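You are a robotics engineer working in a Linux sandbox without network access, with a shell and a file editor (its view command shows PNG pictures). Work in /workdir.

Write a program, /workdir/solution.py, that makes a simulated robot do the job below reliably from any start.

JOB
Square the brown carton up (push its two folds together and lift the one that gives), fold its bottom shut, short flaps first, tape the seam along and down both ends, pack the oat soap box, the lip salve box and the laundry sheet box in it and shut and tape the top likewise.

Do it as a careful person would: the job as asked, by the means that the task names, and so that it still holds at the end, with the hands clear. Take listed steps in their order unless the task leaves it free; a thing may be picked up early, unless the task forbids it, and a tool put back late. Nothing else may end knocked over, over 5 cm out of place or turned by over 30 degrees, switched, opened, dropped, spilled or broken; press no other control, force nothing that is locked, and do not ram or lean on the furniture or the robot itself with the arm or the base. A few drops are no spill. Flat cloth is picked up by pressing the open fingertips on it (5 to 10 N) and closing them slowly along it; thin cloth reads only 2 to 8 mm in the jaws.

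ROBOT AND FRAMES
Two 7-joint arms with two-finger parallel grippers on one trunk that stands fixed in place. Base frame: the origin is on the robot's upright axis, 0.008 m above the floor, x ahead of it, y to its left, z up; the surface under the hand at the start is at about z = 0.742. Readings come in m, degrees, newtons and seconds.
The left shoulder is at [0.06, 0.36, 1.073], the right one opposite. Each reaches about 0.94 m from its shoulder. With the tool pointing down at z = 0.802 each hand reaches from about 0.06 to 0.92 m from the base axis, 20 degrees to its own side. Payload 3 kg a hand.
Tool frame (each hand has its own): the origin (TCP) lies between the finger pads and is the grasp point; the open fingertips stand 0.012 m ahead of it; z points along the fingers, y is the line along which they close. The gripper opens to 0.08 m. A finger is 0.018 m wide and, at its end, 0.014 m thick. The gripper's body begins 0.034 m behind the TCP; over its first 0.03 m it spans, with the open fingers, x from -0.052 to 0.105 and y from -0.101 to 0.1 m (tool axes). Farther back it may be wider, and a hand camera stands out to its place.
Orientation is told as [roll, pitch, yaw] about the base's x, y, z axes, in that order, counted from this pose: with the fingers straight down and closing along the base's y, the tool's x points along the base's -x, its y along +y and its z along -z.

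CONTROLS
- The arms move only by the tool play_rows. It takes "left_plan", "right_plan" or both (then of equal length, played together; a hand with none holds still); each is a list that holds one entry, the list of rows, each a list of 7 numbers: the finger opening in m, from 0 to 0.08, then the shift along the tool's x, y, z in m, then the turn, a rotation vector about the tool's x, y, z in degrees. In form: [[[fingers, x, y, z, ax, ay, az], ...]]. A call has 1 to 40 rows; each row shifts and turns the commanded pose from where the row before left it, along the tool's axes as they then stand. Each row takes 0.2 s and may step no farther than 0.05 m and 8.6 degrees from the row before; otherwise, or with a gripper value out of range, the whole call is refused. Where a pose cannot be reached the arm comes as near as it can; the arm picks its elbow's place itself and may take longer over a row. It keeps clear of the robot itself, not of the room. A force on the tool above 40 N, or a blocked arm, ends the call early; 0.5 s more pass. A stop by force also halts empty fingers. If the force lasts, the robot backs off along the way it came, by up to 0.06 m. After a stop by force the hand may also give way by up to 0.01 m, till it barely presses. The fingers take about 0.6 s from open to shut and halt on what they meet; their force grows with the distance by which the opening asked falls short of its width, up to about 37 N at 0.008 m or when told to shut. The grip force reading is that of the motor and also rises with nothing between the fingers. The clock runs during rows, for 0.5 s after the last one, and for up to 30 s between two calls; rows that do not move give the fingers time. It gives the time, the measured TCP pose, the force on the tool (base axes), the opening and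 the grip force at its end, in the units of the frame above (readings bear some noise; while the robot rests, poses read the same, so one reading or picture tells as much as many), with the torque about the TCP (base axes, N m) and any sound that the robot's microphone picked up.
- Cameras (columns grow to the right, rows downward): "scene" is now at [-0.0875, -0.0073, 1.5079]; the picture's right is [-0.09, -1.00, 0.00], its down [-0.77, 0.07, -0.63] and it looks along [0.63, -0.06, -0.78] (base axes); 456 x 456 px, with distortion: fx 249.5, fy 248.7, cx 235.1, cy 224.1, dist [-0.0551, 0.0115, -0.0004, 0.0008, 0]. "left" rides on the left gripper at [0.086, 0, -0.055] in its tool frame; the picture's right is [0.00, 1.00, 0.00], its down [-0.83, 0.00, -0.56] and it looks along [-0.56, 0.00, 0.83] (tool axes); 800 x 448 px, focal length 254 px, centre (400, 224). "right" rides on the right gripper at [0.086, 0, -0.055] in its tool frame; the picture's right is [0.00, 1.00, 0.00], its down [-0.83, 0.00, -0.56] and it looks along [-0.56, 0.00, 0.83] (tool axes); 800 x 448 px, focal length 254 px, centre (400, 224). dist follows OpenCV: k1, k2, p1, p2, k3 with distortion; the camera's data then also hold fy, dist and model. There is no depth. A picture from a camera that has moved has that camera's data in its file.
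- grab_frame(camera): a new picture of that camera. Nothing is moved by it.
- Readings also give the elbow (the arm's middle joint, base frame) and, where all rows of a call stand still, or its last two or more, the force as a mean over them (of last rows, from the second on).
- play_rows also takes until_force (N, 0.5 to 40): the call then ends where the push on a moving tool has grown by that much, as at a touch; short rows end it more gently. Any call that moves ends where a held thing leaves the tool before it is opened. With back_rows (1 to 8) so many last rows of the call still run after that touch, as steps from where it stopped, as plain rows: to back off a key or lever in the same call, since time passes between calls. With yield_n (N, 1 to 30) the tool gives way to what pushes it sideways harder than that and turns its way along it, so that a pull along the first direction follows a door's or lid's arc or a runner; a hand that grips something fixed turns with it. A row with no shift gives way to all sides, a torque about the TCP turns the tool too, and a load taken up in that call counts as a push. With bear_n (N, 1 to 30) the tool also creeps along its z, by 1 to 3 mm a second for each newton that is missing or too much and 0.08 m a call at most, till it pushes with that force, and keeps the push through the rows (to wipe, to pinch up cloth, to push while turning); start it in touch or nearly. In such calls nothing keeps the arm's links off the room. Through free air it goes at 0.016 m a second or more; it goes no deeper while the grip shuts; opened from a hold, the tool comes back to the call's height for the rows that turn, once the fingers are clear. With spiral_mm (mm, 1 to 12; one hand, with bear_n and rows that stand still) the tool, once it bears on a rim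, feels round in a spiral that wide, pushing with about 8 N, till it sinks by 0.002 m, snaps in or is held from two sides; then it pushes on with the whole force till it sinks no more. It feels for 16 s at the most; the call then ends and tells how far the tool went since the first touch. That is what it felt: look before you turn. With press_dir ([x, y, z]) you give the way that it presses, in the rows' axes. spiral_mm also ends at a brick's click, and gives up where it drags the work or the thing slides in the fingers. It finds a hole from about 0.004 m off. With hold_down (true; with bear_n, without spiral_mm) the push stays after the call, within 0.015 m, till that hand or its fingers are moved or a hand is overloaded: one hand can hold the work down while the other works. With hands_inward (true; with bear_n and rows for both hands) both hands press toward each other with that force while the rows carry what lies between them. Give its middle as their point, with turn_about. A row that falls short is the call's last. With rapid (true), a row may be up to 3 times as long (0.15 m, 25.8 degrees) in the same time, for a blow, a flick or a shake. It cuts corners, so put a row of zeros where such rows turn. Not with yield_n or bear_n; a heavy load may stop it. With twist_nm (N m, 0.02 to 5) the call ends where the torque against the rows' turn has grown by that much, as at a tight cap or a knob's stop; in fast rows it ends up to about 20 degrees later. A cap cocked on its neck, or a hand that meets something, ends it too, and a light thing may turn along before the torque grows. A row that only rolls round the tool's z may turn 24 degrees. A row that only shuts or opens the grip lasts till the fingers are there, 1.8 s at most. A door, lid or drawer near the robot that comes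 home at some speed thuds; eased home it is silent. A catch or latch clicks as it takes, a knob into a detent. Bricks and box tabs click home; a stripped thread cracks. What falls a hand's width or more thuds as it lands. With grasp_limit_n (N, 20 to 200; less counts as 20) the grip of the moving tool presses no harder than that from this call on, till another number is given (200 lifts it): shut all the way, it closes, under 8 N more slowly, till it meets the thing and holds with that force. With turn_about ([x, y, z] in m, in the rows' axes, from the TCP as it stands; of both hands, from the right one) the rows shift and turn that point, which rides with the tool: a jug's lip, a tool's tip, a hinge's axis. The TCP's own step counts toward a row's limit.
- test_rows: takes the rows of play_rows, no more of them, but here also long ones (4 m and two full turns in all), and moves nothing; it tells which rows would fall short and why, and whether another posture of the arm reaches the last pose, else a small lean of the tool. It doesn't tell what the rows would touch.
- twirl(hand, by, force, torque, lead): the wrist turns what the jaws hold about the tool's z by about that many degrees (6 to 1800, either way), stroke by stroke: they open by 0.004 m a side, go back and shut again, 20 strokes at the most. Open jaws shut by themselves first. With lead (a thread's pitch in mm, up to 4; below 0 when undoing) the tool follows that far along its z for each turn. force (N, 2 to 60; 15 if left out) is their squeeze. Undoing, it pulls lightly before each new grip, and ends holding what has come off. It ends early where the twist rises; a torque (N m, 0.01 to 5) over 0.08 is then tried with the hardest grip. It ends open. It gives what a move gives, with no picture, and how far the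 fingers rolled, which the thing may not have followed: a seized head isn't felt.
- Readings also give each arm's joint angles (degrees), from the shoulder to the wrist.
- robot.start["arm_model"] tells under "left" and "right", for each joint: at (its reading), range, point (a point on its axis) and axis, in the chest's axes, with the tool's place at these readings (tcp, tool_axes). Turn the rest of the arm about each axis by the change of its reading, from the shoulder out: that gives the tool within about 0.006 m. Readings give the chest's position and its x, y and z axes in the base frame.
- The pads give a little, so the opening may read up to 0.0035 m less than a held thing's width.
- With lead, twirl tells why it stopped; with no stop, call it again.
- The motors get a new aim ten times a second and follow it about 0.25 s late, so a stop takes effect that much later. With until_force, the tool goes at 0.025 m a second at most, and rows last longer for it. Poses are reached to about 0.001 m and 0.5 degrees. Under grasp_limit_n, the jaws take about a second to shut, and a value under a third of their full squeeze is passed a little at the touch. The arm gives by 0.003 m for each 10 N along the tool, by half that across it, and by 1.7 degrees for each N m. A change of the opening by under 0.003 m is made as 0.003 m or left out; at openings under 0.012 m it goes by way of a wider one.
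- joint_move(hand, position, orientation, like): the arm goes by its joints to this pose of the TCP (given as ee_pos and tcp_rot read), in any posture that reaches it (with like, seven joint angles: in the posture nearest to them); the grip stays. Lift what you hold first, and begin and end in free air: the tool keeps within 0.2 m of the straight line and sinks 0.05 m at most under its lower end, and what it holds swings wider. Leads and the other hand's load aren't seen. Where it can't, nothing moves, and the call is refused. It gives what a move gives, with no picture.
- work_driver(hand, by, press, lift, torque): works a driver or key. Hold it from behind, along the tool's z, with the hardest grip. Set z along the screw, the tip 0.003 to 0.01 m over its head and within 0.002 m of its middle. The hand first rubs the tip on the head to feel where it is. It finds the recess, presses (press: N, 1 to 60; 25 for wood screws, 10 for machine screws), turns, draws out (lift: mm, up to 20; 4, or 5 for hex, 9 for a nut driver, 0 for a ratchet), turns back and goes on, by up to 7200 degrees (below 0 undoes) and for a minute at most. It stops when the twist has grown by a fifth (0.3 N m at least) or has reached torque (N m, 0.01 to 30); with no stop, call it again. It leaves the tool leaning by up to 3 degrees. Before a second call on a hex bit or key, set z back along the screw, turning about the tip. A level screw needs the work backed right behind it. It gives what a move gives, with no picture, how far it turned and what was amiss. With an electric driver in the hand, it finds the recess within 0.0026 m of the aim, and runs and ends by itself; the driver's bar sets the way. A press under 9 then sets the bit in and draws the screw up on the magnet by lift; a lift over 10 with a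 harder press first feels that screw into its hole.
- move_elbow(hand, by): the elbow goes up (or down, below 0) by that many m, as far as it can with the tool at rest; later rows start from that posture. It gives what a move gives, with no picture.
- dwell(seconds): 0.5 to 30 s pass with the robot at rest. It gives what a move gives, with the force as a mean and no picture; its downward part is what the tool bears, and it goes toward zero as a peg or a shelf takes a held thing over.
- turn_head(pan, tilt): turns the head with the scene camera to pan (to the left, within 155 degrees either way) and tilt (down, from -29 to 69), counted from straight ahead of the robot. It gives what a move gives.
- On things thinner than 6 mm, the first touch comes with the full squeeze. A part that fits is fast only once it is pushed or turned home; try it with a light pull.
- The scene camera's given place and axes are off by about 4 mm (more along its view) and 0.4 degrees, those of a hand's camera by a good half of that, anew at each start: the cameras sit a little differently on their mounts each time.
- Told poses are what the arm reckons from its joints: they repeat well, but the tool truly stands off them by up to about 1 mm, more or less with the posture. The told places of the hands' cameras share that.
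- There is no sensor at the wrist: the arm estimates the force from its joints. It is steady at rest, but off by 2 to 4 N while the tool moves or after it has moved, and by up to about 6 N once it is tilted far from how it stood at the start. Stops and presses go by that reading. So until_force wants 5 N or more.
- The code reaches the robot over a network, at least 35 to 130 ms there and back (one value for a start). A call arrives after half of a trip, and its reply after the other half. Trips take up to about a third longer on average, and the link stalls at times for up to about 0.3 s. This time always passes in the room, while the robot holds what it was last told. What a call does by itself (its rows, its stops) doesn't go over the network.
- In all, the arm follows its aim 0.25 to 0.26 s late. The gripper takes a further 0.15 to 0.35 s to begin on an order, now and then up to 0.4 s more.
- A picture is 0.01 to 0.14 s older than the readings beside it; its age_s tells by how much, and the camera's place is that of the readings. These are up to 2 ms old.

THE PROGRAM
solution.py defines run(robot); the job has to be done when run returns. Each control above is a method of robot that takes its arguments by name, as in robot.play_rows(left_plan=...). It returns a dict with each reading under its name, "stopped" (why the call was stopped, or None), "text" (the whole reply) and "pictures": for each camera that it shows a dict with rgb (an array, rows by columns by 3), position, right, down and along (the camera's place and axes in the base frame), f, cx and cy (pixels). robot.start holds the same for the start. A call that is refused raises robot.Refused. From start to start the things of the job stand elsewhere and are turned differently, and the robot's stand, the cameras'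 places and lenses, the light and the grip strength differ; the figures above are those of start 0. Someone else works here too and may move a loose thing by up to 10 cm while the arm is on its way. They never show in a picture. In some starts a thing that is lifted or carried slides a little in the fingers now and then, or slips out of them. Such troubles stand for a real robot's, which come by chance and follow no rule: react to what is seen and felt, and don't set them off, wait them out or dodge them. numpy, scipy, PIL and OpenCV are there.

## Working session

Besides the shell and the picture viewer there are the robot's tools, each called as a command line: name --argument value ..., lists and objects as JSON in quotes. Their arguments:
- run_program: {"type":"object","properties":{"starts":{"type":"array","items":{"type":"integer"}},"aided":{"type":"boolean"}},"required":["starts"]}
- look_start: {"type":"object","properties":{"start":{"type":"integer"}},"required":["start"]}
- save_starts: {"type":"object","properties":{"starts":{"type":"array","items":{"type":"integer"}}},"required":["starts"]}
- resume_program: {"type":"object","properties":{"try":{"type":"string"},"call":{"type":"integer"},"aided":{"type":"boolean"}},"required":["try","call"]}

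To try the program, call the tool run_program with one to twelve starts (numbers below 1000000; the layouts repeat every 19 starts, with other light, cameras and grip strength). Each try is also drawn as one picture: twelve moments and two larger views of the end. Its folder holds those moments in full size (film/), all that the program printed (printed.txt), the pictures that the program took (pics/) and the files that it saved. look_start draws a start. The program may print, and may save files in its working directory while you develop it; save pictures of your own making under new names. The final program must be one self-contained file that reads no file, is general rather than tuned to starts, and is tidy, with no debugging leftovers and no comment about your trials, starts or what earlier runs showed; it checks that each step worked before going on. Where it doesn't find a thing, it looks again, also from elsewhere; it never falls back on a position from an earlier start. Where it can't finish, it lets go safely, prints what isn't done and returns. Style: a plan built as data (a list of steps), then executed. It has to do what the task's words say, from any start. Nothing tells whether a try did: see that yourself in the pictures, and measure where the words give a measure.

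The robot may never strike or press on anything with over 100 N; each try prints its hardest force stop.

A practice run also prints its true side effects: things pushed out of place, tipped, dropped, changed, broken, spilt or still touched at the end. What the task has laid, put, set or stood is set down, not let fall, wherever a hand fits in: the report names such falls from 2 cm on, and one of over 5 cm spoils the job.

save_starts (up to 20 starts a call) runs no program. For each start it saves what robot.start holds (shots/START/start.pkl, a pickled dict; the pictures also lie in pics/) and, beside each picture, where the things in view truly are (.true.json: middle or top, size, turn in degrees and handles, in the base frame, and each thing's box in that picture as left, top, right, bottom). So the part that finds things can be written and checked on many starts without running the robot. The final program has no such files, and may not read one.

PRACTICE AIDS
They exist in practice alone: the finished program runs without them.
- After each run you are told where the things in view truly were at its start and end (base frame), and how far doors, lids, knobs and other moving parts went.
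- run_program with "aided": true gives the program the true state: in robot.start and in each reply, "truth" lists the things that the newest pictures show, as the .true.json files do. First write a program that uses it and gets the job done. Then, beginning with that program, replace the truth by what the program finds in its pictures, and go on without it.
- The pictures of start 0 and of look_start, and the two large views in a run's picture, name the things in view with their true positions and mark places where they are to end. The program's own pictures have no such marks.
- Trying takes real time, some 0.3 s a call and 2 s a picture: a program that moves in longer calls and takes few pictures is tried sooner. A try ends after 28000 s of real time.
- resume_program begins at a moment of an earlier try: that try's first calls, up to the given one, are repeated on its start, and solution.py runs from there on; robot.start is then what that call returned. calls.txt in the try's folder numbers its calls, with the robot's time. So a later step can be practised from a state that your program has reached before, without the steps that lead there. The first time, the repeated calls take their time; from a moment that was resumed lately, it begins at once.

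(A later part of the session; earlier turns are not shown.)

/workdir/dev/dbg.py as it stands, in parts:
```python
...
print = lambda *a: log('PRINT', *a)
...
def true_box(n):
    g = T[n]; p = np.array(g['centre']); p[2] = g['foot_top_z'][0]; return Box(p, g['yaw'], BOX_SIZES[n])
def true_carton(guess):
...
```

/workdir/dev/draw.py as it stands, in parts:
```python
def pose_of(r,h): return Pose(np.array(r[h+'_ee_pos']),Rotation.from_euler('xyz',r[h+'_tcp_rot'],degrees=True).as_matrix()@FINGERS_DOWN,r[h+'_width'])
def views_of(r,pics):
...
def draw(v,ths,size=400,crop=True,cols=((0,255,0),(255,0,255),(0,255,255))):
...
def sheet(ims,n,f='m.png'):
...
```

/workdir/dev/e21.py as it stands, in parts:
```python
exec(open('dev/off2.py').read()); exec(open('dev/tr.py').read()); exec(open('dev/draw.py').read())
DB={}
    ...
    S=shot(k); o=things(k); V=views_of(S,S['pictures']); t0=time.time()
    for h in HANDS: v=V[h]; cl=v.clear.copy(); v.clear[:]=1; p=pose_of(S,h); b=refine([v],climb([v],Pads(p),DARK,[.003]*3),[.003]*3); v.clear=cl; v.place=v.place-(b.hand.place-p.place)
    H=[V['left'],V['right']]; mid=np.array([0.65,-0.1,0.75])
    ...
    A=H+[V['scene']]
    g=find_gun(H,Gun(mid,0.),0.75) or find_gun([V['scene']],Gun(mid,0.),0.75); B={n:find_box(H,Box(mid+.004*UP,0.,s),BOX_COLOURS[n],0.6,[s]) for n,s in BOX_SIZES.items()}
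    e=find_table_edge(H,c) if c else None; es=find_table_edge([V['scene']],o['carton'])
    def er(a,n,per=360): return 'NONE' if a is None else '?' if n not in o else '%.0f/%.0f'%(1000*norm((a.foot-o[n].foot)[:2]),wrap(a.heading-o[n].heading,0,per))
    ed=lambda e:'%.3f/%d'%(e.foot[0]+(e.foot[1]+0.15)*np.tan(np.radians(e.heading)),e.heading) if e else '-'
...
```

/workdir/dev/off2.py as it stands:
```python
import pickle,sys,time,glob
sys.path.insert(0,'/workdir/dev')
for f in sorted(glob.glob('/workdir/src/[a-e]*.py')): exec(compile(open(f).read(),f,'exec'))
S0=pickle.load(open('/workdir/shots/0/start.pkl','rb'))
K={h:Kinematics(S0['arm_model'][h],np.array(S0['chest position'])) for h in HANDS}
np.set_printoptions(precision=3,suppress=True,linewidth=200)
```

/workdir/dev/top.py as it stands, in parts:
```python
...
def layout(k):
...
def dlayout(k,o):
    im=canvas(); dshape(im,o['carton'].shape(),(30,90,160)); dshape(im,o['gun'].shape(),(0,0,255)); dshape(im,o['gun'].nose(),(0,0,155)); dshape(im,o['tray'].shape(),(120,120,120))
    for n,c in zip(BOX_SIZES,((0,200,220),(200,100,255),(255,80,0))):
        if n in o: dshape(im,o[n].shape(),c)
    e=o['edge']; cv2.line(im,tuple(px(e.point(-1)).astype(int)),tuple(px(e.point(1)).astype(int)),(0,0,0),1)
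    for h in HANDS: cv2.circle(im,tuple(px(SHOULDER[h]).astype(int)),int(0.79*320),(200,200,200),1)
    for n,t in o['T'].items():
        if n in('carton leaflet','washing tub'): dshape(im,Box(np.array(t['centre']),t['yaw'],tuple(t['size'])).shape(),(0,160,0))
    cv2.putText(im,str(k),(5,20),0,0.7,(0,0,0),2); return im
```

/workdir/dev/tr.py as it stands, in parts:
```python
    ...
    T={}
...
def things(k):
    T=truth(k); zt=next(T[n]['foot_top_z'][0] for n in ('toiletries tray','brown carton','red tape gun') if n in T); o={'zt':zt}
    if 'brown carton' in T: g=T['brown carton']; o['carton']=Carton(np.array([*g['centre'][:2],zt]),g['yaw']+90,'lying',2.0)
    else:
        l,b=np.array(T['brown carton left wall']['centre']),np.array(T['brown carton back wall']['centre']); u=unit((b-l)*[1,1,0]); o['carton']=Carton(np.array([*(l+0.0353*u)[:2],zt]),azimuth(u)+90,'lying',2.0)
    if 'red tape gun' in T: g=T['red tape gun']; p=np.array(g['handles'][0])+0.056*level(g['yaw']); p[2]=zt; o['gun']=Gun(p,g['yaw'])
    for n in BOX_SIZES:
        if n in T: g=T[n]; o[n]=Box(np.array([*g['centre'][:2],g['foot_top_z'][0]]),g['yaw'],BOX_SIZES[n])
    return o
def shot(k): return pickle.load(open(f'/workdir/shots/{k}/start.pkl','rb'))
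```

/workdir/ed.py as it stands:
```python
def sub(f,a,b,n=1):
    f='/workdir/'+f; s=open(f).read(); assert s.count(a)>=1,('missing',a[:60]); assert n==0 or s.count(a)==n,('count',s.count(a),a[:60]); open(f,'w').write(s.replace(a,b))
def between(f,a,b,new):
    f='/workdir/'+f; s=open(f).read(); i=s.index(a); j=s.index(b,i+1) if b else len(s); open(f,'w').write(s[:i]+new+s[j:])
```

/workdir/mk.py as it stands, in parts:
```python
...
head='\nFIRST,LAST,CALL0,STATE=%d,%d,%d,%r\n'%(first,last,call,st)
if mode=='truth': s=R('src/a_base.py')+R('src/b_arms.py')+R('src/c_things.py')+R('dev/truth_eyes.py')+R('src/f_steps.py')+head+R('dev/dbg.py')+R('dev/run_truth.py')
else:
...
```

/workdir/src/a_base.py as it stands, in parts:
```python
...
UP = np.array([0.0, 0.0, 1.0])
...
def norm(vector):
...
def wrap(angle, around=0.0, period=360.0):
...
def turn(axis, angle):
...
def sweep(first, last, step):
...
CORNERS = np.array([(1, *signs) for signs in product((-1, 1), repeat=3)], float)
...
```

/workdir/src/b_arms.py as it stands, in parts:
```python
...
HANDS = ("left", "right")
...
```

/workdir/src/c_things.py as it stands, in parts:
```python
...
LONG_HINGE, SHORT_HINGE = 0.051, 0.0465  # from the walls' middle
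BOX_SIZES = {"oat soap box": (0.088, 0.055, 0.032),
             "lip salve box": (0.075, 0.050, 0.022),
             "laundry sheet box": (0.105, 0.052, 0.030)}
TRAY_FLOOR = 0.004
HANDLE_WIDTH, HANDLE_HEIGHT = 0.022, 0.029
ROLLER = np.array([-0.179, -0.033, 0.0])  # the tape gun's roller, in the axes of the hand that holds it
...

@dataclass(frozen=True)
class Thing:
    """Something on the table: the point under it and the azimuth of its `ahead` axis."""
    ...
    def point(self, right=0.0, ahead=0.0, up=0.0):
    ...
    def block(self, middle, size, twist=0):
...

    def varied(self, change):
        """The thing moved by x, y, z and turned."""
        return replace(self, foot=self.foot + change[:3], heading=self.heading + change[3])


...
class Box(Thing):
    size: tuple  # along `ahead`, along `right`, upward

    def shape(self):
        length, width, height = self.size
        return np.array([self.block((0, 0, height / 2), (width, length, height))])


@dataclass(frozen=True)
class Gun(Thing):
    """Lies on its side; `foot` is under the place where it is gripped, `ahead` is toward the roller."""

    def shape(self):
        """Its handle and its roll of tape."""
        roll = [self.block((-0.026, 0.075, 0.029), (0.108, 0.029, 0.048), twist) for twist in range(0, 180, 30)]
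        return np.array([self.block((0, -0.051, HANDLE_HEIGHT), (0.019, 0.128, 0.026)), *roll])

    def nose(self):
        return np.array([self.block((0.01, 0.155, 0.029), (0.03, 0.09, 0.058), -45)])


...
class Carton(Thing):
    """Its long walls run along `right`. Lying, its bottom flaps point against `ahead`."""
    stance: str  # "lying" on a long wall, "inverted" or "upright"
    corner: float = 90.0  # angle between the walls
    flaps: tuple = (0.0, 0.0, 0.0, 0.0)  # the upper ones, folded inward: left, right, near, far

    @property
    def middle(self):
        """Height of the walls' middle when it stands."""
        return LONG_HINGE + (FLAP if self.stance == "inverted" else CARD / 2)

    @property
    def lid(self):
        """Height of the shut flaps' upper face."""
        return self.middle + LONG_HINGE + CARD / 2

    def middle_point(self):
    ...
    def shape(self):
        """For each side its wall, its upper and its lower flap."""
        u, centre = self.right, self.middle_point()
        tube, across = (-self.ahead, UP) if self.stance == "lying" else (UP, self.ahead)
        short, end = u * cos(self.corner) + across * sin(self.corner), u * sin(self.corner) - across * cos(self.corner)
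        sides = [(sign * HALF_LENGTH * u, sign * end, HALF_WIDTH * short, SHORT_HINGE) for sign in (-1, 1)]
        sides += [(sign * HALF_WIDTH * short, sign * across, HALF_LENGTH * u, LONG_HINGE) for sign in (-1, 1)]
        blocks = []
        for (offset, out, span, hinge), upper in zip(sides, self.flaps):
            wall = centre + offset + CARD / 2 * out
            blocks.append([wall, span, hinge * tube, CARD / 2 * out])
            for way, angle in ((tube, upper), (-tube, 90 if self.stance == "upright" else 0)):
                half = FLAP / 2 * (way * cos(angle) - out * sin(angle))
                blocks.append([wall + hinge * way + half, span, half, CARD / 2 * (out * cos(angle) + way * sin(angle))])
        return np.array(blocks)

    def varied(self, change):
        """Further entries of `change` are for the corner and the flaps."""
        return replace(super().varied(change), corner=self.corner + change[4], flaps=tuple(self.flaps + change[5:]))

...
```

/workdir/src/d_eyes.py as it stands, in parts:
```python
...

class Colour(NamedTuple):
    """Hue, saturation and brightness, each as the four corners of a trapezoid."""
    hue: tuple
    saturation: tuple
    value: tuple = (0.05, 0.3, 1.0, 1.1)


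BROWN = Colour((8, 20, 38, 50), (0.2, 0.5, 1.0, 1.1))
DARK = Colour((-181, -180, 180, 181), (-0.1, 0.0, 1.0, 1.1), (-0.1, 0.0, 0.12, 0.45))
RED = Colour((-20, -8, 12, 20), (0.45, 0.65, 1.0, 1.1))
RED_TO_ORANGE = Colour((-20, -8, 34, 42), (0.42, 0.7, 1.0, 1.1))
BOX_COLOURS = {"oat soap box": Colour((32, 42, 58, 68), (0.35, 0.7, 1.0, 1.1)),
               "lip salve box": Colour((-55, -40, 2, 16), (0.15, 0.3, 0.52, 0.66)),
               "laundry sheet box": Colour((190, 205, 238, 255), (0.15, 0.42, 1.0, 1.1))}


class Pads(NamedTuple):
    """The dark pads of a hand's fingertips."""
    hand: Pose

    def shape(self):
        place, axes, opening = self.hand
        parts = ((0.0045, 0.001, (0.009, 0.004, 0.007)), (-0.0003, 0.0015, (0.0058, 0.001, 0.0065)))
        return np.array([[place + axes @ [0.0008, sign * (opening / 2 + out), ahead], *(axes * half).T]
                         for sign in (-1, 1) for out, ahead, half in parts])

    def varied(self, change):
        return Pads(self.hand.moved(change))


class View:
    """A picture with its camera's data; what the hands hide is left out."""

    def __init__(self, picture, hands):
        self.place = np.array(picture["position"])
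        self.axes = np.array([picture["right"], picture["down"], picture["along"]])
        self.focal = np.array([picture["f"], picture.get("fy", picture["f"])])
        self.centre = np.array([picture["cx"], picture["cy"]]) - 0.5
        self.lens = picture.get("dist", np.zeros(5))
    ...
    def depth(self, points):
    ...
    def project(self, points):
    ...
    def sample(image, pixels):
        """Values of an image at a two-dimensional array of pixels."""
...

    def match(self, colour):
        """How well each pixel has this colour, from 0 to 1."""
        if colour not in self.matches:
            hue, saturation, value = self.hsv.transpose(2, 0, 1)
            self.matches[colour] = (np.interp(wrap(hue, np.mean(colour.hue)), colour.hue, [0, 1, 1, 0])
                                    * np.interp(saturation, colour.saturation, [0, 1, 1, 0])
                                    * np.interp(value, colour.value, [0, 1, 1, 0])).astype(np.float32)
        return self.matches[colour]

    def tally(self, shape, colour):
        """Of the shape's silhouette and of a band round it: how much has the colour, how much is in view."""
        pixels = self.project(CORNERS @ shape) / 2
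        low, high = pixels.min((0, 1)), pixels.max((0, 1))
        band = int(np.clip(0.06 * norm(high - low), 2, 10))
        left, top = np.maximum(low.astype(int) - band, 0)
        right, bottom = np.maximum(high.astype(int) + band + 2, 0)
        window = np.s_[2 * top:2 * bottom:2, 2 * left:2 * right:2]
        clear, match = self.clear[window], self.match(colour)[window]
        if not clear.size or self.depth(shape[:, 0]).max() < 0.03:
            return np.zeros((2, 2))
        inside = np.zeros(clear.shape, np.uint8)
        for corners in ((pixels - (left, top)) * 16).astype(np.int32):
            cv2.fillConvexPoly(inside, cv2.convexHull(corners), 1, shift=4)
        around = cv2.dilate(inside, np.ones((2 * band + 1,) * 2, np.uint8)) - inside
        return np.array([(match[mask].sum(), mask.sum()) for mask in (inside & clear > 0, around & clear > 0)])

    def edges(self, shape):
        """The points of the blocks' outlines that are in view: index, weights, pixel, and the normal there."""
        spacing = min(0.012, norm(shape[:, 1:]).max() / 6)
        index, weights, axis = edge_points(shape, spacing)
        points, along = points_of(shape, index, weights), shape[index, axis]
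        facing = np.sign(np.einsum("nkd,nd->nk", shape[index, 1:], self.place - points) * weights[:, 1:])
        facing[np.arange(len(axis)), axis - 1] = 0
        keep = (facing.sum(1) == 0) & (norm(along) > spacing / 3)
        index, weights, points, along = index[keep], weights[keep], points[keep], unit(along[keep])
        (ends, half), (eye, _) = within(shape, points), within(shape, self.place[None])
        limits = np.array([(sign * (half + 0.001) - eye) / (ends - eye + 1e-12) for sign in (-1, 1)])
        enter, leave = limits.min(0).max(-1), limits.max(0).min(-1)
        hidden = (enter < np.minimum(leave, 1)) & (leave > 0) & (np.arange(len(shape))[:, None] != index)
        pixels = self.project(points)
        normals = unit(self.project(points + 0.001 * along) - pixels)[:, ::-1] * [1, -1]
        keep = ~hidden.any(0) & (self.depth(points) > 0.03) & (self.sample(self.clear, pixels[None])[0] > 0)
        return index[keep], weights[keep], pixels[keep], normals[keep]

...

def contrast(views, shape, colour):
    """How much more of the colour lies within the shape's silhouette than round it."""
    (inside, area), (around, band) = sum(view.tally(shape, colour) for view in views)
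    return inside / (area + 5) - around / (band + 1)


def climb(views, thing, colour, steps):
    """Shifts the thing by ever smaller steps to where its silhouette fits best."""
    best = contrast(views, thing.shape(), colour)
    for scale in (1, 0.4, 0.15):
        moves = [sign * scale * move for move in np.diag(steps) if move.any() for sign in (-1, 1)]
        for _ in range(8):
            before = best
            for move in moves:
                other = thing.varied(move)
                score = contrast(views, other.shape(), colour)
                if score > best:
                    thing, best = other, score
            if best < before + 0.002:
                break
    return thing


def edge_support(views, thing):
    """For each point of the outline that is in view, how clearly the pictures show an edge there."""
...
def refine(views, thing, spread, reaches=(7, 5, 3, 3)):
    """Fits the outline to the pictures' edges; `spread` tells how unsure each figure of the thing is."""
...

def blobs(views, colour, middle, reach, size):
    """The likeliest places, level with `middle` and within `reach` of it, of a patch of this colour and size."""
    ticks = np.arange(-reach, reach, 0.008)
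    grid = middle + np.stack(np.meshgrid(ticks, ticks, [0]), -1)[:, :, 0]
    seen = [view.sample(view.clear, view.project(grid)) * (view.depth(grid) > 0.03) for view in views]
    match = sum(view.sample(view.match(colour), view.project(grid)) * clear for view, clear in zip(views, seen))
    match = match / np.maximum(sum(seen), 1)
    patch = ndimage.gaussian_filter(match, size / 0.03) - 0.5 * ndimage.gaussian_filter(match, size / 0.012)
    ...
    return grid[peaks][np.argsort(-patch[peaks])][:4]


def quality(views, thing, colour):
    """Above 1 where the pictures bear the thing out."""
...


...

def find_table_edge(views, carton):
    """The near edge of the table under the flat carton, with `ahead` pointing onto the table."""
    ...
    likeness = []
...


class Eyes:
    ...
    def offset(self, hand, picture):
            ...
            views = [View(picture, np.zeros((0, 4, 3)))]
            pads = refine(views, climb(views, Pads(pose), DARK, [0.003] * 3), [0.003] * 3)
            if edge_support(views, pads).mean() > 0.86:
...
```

```bash
cd /workdir && cat > dev/e24.py <<'E'
for f in ('off2','tr','draw','top'): exec(open('dev/%s.py'%f).read())
ims=[]
for k in (0,1,4,8,13,21,25,30):
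    S=shot(k); o=things(k); V=views_of(S,S['pictures']); L=layout(k%19)
    ims.append(draw(V['left'],[L['tray']],300,cols=()))
for k in (0,1,9,25):
    S=shot(k); o=things(k); V=views_of(S,S['pictures']); L=layout(k%19)
    ims.append(draw(V['right'],[L['gun']],300,cols=()))
sheet(ims,4)
E
OMP_NUM_THREADS=1 python3 dev/e24.py
```

```text
(no output)
```

View /workdir/m.png

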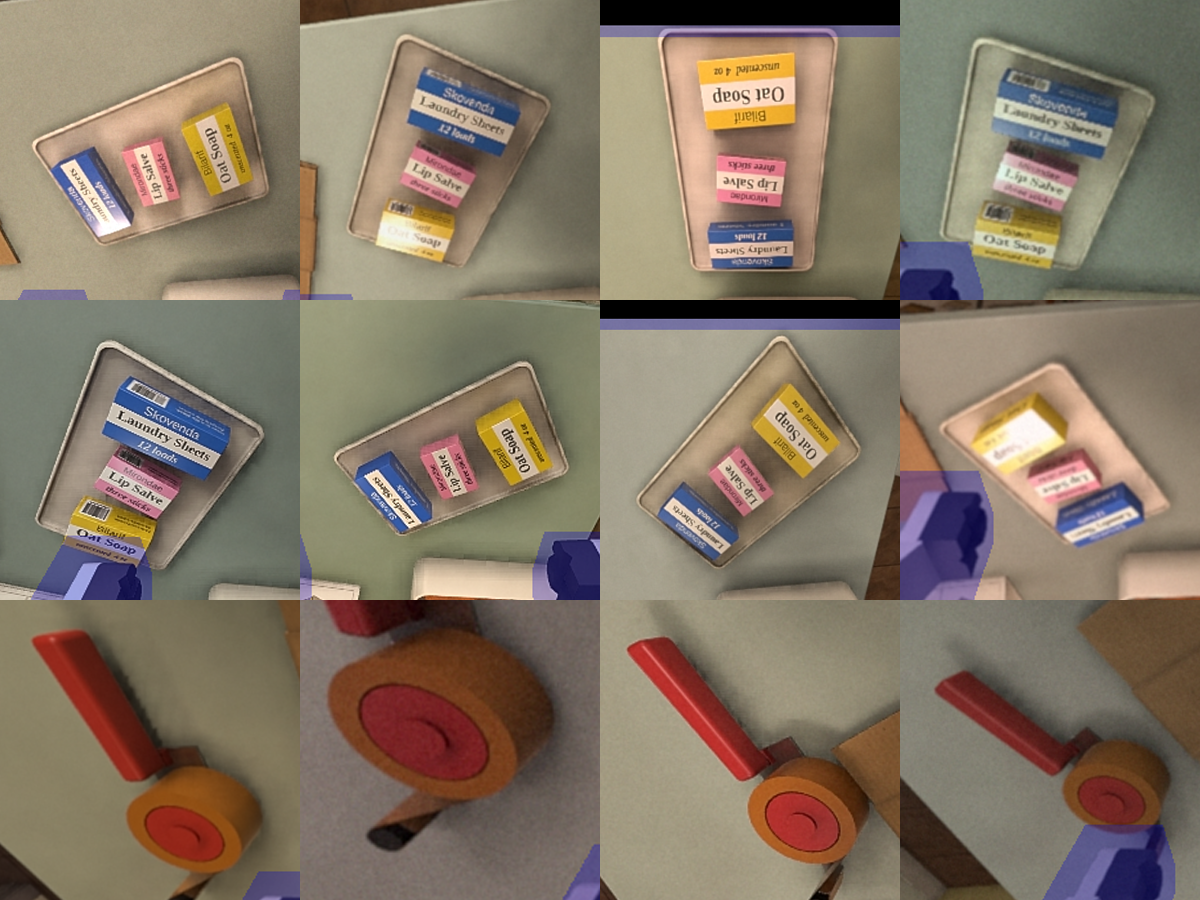

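```bash
cd /workdir && cat > /tmp/p1.py <<'E'
import sys; sys.path.insert(0,'/workdir')
from ed import *
f='src/c_things.py'
between(f,'BOX_SIZES =','TRAY_FLOOR','')
sub(f,'TRAY_FLOOR = 0.004\n','TRAY_SIZE, TRAY_FLOOR = (0.26, 0.17, 0.01), 0.004\n')
sub(f,'''@dataclass(frozen=True)
class Thing:''','''class Colour(NamedTuple):
    """Hue, saturation and brightness, each as the four corners of a trapezoid."""
    hue: tuple
    saturation: tuple
    value: tuple = (0.05, 0.25, 1.0, 1.1)


BROWN = Colour((8, 20, 38, 50), (0.2, 0.5, 1.0, 1.1))
RED = Colour((-24, -12, 12, 19), (0.45, 0.62, 1.0, 1.1))
YELLOW = Colour((32, 42, 58, 68), (0.35, 0.7, 1.0, 1.1))
PINK = Colour((-55, -40, 2, 16), (0.15, 0.3, 0.52, 0.66))
BLUE = Colour((190, 205, 238, 255), (0.15, 0.42, 1.0, 1.1))
DARK = Colour((-181, -180, 180, 181), (-0.1, 0.0, 1.0, 1.1), (-0.1, 0.0, 0.12, 0.45))
BOXES = {"oat soap box": ((0.088, 0.055, 0.032), YELLOW),
         "lip salve box": ((0.075, 0.050, 0.022), PINK),
         "laundry sheet box": ((0.105, 0.052, 0.030), BLUE)}


@dataclass(frozen=True)
class Thing:''')
sub(f,'''    size: tuple  # along `ahead`, along `right`, upward

    def shape(self):
        length, width, height = self.size
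        return np.array([self.block((0, 0, height / 2), (width, length, height))])
''','''    size: tuple  # along `ahead`, along `right`, upward
    colour: Colour = None

    def shape(self):
        length, width, height = self.size
        return np.array([self.block((0, 0, height / 2), (width, length, height))])

    def paint(self):
        """The parts that have its colour: a stripe on each side of the label."""
        length, width, height = self.size
        return np.array([self.block((side * width, 0, 0.85 * height), (0.3 * width, length, 0.3 * height))
                         for side in (-0.35, 0.35)])
''')
sub(f,'''toward the roller."""

''','''toward the roller."""
    colour = RED

''')
sub(f,'''    def nose(self):''','''    def paint(self):
        hub = [self.block((-0.026, 0.075, 0.054), (0.064, 0.027, 0.002), twist) for twist in range(0, 180, 45)]
        return np.array([self.shape()[0], *hub])

    def nose(self):''')
sub(f,'''left, right, near, far

''','''left, right, near, far
    colour = BROWN

''')
sub(f,'''        return np.array(blocks)

''','''        return np.array(blocks)

    paint = shape

''')
f='src/d_eyes.py'
between(f,'class Colour','class Pads','')
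sub(f,'''    hand: Pose

''','''    hand: Pose
    colour = DARK

''')
sub(f,'''    def varied(self, change):
        return Pads''','''    paint = shape

    def varied(self, change):
        return Pads''')
sub(f,'''    def match(self, colour):''','''    def shows(self, points):
        return (self.depth(points) > 0.03) & (self.sample(self.clear, self.project(points)) > 0)

    def match(self, colour):''')
sub(f,'''(self.depth(points) > 0.03) & (self.sample(self.clear, pixels[None])[0] > 0)
        return index''','''self.shows(points[None])[0]
        return index''')
sub(f,'''def contrast(views, shape, colour):
    """How much more of the colour lies within the shape's silhouette than round it."""
    (inside, area), (around, band) = sum(view.tally(shape, colour) for view in views)''','''def contrast(views, thing):
    """How much more of its colour lies within the thing's silhouette than round it."""
    paint = thing.paint()
    (inside, area), (around, band) = sum(view.tally(paint, thing.colour) for view in views)''')
sub(f,'def climb(views, thing, colour, steps)','def climb(views, thing, steps)')
sub(f,'best = contrast(views, thing.shape(), colour)','best = contrast(views, thing)')
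sub(f,'contrast(views, other.shape(), colour)','contrast(views, other)')
sub(f,'seen = [view.sample(view.clear, view.project(grid)) * (view.depth(grid) > 0.03) for view in views]','seen = [view.shows(grid) for view in views]')
between(f,'def quality','def find_table_edge','''def quality(views, thing):
    """Above 1 where the pictures bear the thing out."""
    support = edge_support(views, thing)
    return min(contrast(views, thing) / 0.28, support.sum() / (len(support) + 2) / 0.66)


def search(views, guesses, fit):
    """Fits the likeliest guesses; gives the best fit, or None where even that is poor."""
    likeliest = sorted(guesses, key=lambda guess: -contrast(views, guess))[:4]
    fits = [thing for thing in map(fit, likeliest) if quality(views, thing) > 1]
    return max(fits, default=None, key=lambda thing: contrast(views, thing) + edge_support(views, thing).mean())


def scatter(views, thing, middle, size, reach, headings):
    """Guesses: the thing with its `middle` on each likely patch within reach, at each of these headings."""
    return [replace(thing, foot=place + turn(UP, heading - thing.heading) @ (thing.foot - middle), heading=heading)
            for place in blobs(views, thing.colour, middle, reach, size) for heading in headings]


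def find_carton(views, carton, reach, height=0.0, corner=2.0, flaps=(0, 0, 0, 0)):
    """Looks within `reach` of the given carton; the other figures tell how far it may differ from that one."""
    def fit(guess):
        steps = [0.015, 0.015, 0, 6, corner / 2 * (corner > 5), 0, 0, flaps[2] / 2, flaps[3] / 2]
        guess = refine(views, climb(views, guess, steps), [0.01, 0.01, height, 4, corner, 0, 0, *flaps[2:]])
        for i in np.flatnonzero(flaps):
            tries = [guess.varied(np.eye(9)[5 + i] * angle) for angle in sweep(-flaps[i], flaps[i], 2.5)]
            guess = max(tries, key=lambda other: (edge_support(views, other) - 0.55).sum())
        return refine(views, guess, [0.005, 0.005, height, 2, corner, *np.minimum(flaps, 4)], (3, 3))

    headings = carton.heading + np.arange(-80, 90, 20)
    return (search(views, [carton], fit)
            or search(views, scatter(views, carton, carton.middle_point(), 0.2, reach, headings), fit))


def find_gun(views, gun, reach):
    def fit(guess):
        return refine(views, climb(views, guess, [0.008, 0.008, 0, 5]), [0.01, 0.01, 0, 4])

    hub = gun.paint()[-1, 0]
    gun = search(views, [gun, *scatter(views, gun, hub, 0.07, reach, range(-180, 180, 8))], fit)
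    return gun if gun and any(view.shows(gun.shape()[:1, :1]) for view in views) else None


def find_box(views, box, reach):
    def fit(guess):
        return refine(views, climb(views, guess, [0.006, 0.006, 0, 8]), [0.01, 0.01, 0, 5], (4, 3, 3))

    top = box.point(up=box.size[2])
    return search(views, [box, *scatter(views, box, top, 0.085, reach, range(0, 180, 15))], fit)


''')
sub(f,'climb(views, Pads(pose), DARK, [0.003] * 3)','climb(views, Pads(pose), [0.003] * 3)')
sub('dev/tr.py',"g['yaw'],BOX_SIZES[n])","g['yaw'],*BOXES[n])"); sub('dev/tr.py','BOX_SIZES','BOXES',0); sub('dev/top.py','BOX_SIZES','BOXES',0)
sub('dev/dbg.py',"g['yaw'], BOX_SIZES[n])","g['yaw'], *BOXES[n])")
sub('dev/e21.py','Pads(p),DARK,','Pads(p),'); sub('dev/e21.py','find_box(H,Box(mid+.004*UP,0.,s),BOX_COLOURS[n],0.6,[s]) for n,s in BOX_SIZES.items()','find_box(H,Box(mid+.004*UP,0.,*s),0.7) for n,s in BOXES.items()')
E
python3 /tmp/p1.py && OMP_NUM_THREADS=1 python3 dev/e21.py | sed 's/ 0\.[0-9]*\/-\?[0-9]*//g'
```

```text
0 1/1 z-0 2/1 0/1 2/0 NONE 0.6s  |  1 1/-0 z-0 ? NONE NONE 0/-0 0.6s
2 2/0 z2 2/-0 NONE NONE NONE - 0.7s  |  3 2/0 z-2 ? NONE NONE NONE 0.6s
4 2/-0 z1 ? NONE 2/0 NONE 0.6s  |  5 2/-0 z-1 2/-0 1/0 NONE 2/-0 - 0.6s
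6 1/-0 z-1 ? 25/89 NONE NONE 0.6s  |  7 2/0 z-3 3/0 NONE 3/-0 NONE 0.7s
8 1/-0 z-0 1/-0 NONE 1/-0 NONE 0.6s  |  9 2/0 z-1 2/0 NONE 1/-0 NONE 0.6s
10 3/0 z-2 ? NONE NONE 2/-1 0.6s  |  11 1/0 z-0 2/1 NONE NONE NONE 0.7s
12 3/0 z-1 1/0 2/0 2/0 1/-1 0.7s  |  13 3/0 z-0 4/-0 NONE NONE 24/1 0.6s
14 2/0 z-0 2/-0 NONE 2/-0 25/0 - 0.6s  |  15 1/-0 z-2 ? NONE NONE NONE 0.6s
16 2/0 z3 ? 2/0 1/-1 NONE 0.7s  |  17 3/-0 z-1 ? NONE NONE NONE - 0.6s
18 2/-0 z-1 ? NONE 2/0 NONE 0.6s  |  19 2/0 z-1 ? NONE 1/1 NONE 0.7s
20 2/-0 z-1 ? NONE NONE NONE 0.6s  |  21 1/-0 z-1 2/-0 722/45 NONE 33/2 0.7s
22 2/-0 z-1 1/0 NONE 3/-0 3/-0 0.7s  |  23 1/-0 z1 1/0 2/-0 1/-0 NONE - 0.6s
24 1/0 z-2 7/0 NONE 0/-0 0/-2 - 0.7s  |  25 1/0 z-0 2/0 1/-0 2/0 NONE 0.6s
26 2/1 z2 ? NONE NONE 277/12 0.7s  |  27 1/0 z-0 ? NONE NONE 22/1 0.6s
28 1/-0 z-1 1/0 NONE 1/-2 NONE 0.9s  |  29 2/0 z1 3/-0 NONE 2/0 2/0 0.6s
30 2/0 z-2 ? NONE NONE NONE 0.7s  |  31 1/-0 z-3 4/0 2/1 1/-0 NONE 0.9s
32 1/0 z-0 2/1 NONE 1/0 34/-0 0.7s  |  33 0/-0 z-1 ? NONE 2/-1 32/-1 0.6s
34 3/0 z-3 NONE NONE NONE NONE 0.7s  |  35 1/1 z-2 ? 1/-0 NONE NONE 0.7s
36 1/-1 z2 ? NONE 2/-1 NONE 0.7s  |  37 0/-0 z1 3/1 1/-0 1/-0 30/1 0.7s
```

```bash
cd /workdir && cat > dev/cal.py <<'E'
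def cal_views(S,pics=None):
    V=views_of(S,pics or S['pictures'])
    for h in HANDS:
        if h in V:
            v=V[h]; cl=v.clear.copy(); v.clear[:]=1; p=pose_of(S,h); b=refine([v],climb([v],Pads(p),[.003]*3),[.003]*3); v.clear=cl; v.place=v.place-(b.hand.place-p.place)
    return V
E
cat > dev/e25.py <<'E'
for f in ('off2','tr','draw','top','cal'): exec(open('dev/%s.py'%f).read())
ims=[]
for k in (0,1,2,3,4,6,8,11,13,21,25,30):
    S=shot(k); o=things(k); V=cal_views(S); s=''
    for n in BOXES:
        if n in o:
            for H in ([V['left']],[V['right']]):
                su=edge_support(H,o[n]); s+=' %.2f/%.2f(%d)'%(contrast(H,o[n]),su.sum()/(len(su)+2),len(su))
        s+=' |'
    print(k,s)
    if k in (0,1,4,8):
        v=V['left']; L=layout(k); ims.append(draw(v,[L['tray']]+[o[n] for n in BOXES],400,cols=[(90,90,90)]+[(0,255,0)]*3)); v.rgb=(np.dstack([v.match(c) for c in (YELLOW,PINK,BLUE)])*255).astype(np.uint8); ims.append(draw(v,[L['tray']],400,cols=()))
sheet(ims,4)
E
OMP_NUM_THREADS=1 python3 dev/e25.py
```

```text
0  0.80/0.95(48) 0.00/0.00(0) | 0.72/0.89(48) 0.51/0.52(24) | 0.27/0.94(42) 0.46/0.83(42) |
1  0.14/0.92(48) 0.43/0.89(40) | 0.72/0.88(48) -0.32/0.85(11) | 0.52/0.83(42) 0.00/0.00(0) |
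2  0.83/0.92(48) 0.00/0.00(0) | 0.76/0.96(48) 0.27/0.41(27) | 0.64/0.91(42) 0.28/0.46(42) |
3  0.40/0.94(48) 0.37/0.81(48) | 0.31/0.95(48) 0.41/0.83(48) | 0.46/0.95(42) 0.57/0.69(22) |
4  0.60/0.95(40) 0.51/0.82(48) | 0.82/0.94(48) 0.43/0.62(48) | 0.47/0.95(42) 0.33/0.75(42) |
6  0.69/0.83(19) 0.00/0.00(0) | 0.86/0.95(40) 0.30/0.71(23) | 0.60/0.91(42) 0.46/0.69(42) |
8  0.27/0.81(48) 0.56/0.79(48) | 0.34/0.84(48) 0.69/0.90(48) | 0.36/0.91(42) 0.42/0.43(21) |
11  0.59/0.90(48) 0.36/0.89(48) | 0.55/0.93(48) 0.56/0.82(48) | 0.42/0.95(42) 0.28/0.76(42) |
13  0.45/0.88(30) 0.31/0.75(26) | 0.50/0.79(48) 0.48/0.78(48) | 0.56/0.94(42) 0.56/0.61(42) |
21  0.74/0.96(48) 0.34/0.69(30) | 0.69/0.96(48) 0.45/0.87(48) | 0.53/0.95(42) 0.44/0.84(42) |
25  0.83/0.93(48) 0.00/0.00(0) | 0.80/0.94(48) 0.00/0.00(0) | 0.51/0.94(42) 0.31/0.50(21) |
30  0.05/0.84(48) 0.38/0.84(48) | 0.52/0.74(48) 0.57/0.71(48) | 0.33/0.88(42) 0.28/0.74(42) |
```

View /workdir/m.png

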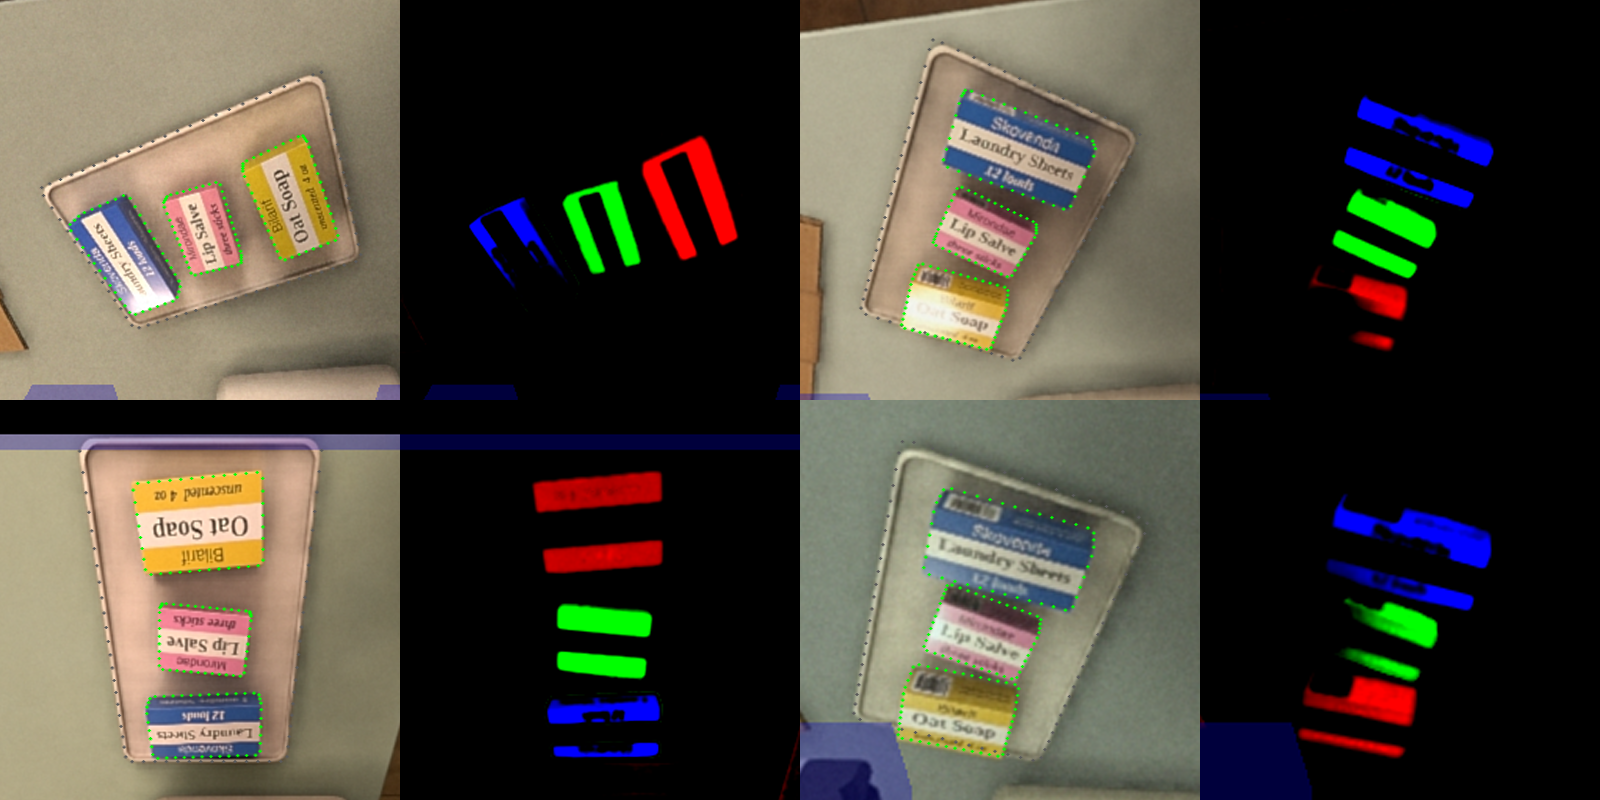

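```bash
cd /workdir && cat > /tmp/p2.py <<'E'
import sys; sys.path.insert(0,'/workdir')
from ed import *
f='src/d_eyes.py'
between(f,'def blobs','def quality','')
sub(f,'''class View:''','''def silhouette(outlines, size, band):
    """Masks of the area that these sets of pixels span, and of a band round it."""
    inside = np.zeros(size, np.uint8)
    for corners in (outlines * 16).astype(np.int32):
        cv2.fillConvexPoly(inside, cv2.convexHull(corners), 1, shift=4)
    return inside, cv2.dilate(inside, np.ones((2 * band + 1,) * 2, np.uint8)) - inside


class View:''')
between(f,'        inside = np.zeros(clear.shape','    def edges','''        masks = [mask & clear > 0 for mask in silhouette(pixels - (left, top), clear.shape, band)]
        return np.array([(match[mask].sum(), mask.sum()) for mask in masks])

''')
between(f,'def scatter','def find_carton','''def scatter(views, thing, patch, reach, turns):
    """Guesses within reach: where, on a map of the thing's colour, its `patch` fits at one of these turns."""
    cell, corners = 0.004, CORNERS @ patch - thing.foot
    ticks = np.arange(-reach, reach, cell)
    feet = thing.foot + np.stack(np.meshgrid(ticks, ticks, [0]), -1)[:, :, 0]
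    grid = feet + corners[..., 2].mean() * UP
    seen = [view.shows(grid) for view in views]
    colours = sum(view.sample(view.match(thing.colour), view.project(grid)) * shown for view, shown in zip(views, seen))
    colours = (colours / np.maximum(sum(seen), 1)).astype(np.float32)
    half, fits = int(norm(corners).max() / cell) + 5, []
    for angle in turns:
        inside, around = silhouette((corners @ turn(UP, angle).T)[..., :2] / cell + half, (2 * half + 1,) * 2, 3)
        fits.append(cv2.filter2D(colours, -1, inside / inside.sum() - around / around.sum()))
    fit, angles = np.max(fits, 0), np.array(turns)[np.argmax(fits, 0)]
    peaks = (fit == ndimage.maximum_filter(fit, 5)) & (fit > 0.05)
    return [replace(thing, foot=feet[peaks][i], heading=thing.heading + angles[peaks][i])
            for i in np.argsort(-fit[peaks])[:12]]


''')
between(f,'    headings = carton.heading','def find_gun','''    return (search(views, [carton], fit)
            or search(views, scatter(views, carton, carton.bulk(), reach, range(-84, 90, 12)), fit))


''')
between(f,'    hub = gun.paint()','    return gun if','''    gun = search(views, [gun, *scatter(views, gun, gun.paint(), reach, range(-180, 180, 8))], fit)
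''')
between(f,'    top = box.point','def find_table_edge','''    return search(views, [box, *scatter(views, box, box.paint(), reach, range(-90, 90, 10))], fit)


''')
sub('src/c_things.py','''    paint = shape

''','''    paint = shape

    def bulk(self):
        """One block round it all."""
        axes = np.array([self.right, self.ahead, UP])
        corners = (CORNERS @ self.shape() - self.foot) @ axes.T
        low, high = corners.min((0, 1)), corners.max((0, 1))
        return np.array([self.block((low + high) / 2, high - low)])

''')
sub('dev/e21.py',"'%.0f/%.0f'%(1000*norm((a.foot-o[n].foot)[:2]),wrap(a.heading-o[n].heading,0,per))","('.' if norm((a.foot-o[n].foot)[:2])<.005 and abs(wrap(a.heading-o[n].heading,0,per))<3 else '%.0f/%.0f'%(1000*norm((a.foot-o[n].foot)[:2]),wrap(a.heading-o[n].heading,0,per)))+'[%d,%d]'%(100*contrast(H,a),100*edge_support(H,a).mean())")
E
python3 /tmp/p2.py && OMP_NUM_THREADS=1 python3 dev/e21.py | sed 's/ 0\.[0-9]*\/-\?[0-9]*//g'
```

```text
0 .[86,82] z-0 .[95,98] .[79,98] .[61,80] .[39,93] 1.5s  |  1 .[94,88] z-0 ? .[35,96] .[48,92] .[52,87] 1.4s
2 .[92,85] z2 .[91,97] .[84,98] .[70,85] .[56,94] - 1.5s  |  3 .[90,84] z-2 ? NONE .[36,83] .[46,86] 1.4s
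4 .[95,87] z1 ? .[56,94] .[67,93] .[38,97] 1.4s  |  5 .[97,87] z-1 98/75[45,78] .[59,97] .[77,97] .[68,86] - 1.4s
6 .[91,89] z-1 ? .[70,92] .[81,93] .[54,91] 1.5s  |  7 .[96,86] z-3 .[90,97] .[64,98] .[71,91] .[53,92] 1.5s
8 .[88,89] z-0 .[93,98] .[43,83] .[54,92] NONE 1.5s  |  9 .[89,87] z-1 .[91,97] .[45,93] .[64,93] .[40,84] 1.5s
10 .[62,88] z-2 ? .[39,93] .[65,85] .[48,90] 1.3s  |  11 .[95,84] z-0 .[91,86] .[43,92] .[56,91] NONE 1.5s
12 .[82,87] z-1 153/147[50,71] .[61,72] .[72,98] .[37,86] 1.4s  |  13 .[91,89] z-0 .[93,94] .[39,91] .[52,89] .[56,98] 1.5s
14 .[91,85] z-0 .[82,99] .[59,89] .[69,99] .[69,99] - 1.4s  |  15 .[65,89] z-2 ? .[48,82] .[38,73] NONE 1.5s
16 .[90,85] z3 ? .[32,97] .[46,94] .[41,92] 1.4s  |  17 .[95,85] z-1 ? .[59,84] .[54,89] .[48,83] - 1.4s
18 .[91,77] z-1 ? .[60,96] .[71,89] .[49,93] 1.4s  |  19 .[95,87] z-1 ? .[53,97] .[60,96] NONE 1.4s
20 .[79,89] z-1 ? .[43,99] .[72,94] .[69,99] 1.3s  |  21 .[92,91] z-1 .[92,97] .[55,89] .[55,89] .[48,95] 1.5s
22 .[90,87] z-1 .[94,97] NONE .[77,89] .[59,99] 1.4s  |  23 .[95,83] z1 .[87,98] .[78,99] .[72,85] .[43,98] - 1.3s
24 .[90,78] z-2 6/-0[75,45] .[32,98] .[73,85] .[57,79] - 1.8s  |  25 .[88,85] z-0 .[86,96] .[85,97] .[82,97] .[48,73] 1.4s
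26 .[94,80] z2 ? .[50,90] .[64,94] .[45,85] 1.4s  |  27 .[90,90] z-0 ? .[36,86] .[54,95] .[54,96] 1.4s
28 .[87,95] z-1 .[91,97] NONE 4/4[38,76] .[37,89] 1.6s  |  29 .[89,87] z1 .[89,95] .[35,88] .[67,83] .[61,88] 1.4s
30 .[92,92] z-2 ? NONE 6/-0[51,76] NONE 1.4s  |  31 .[81,91] z-3 .[90,95] .[56,99] .[57,83] .[38,78] 1.7s
32 .[96,87] z-0 .[93,92] .[41,84] .[61,98] .[52,91] 1.4s  |  33 .[96,90] z-1 ? .[46,94] .[63,92] .[49,87] 1.4s
34 .[92,93] z-3 NONE .[51,90] NONE NONE 1.9s  |  35 .[84,90] z-2 ? .[46,86] .[32,92] .[57,80] 1.4s
36 .[85,80] z2 ? .[35,89] .[51,84] .[45,94] 1.4s  |  37 .[92,88] z1 .[91,93] .[75,97] .[71,99] .[56,86] 1.4s
```

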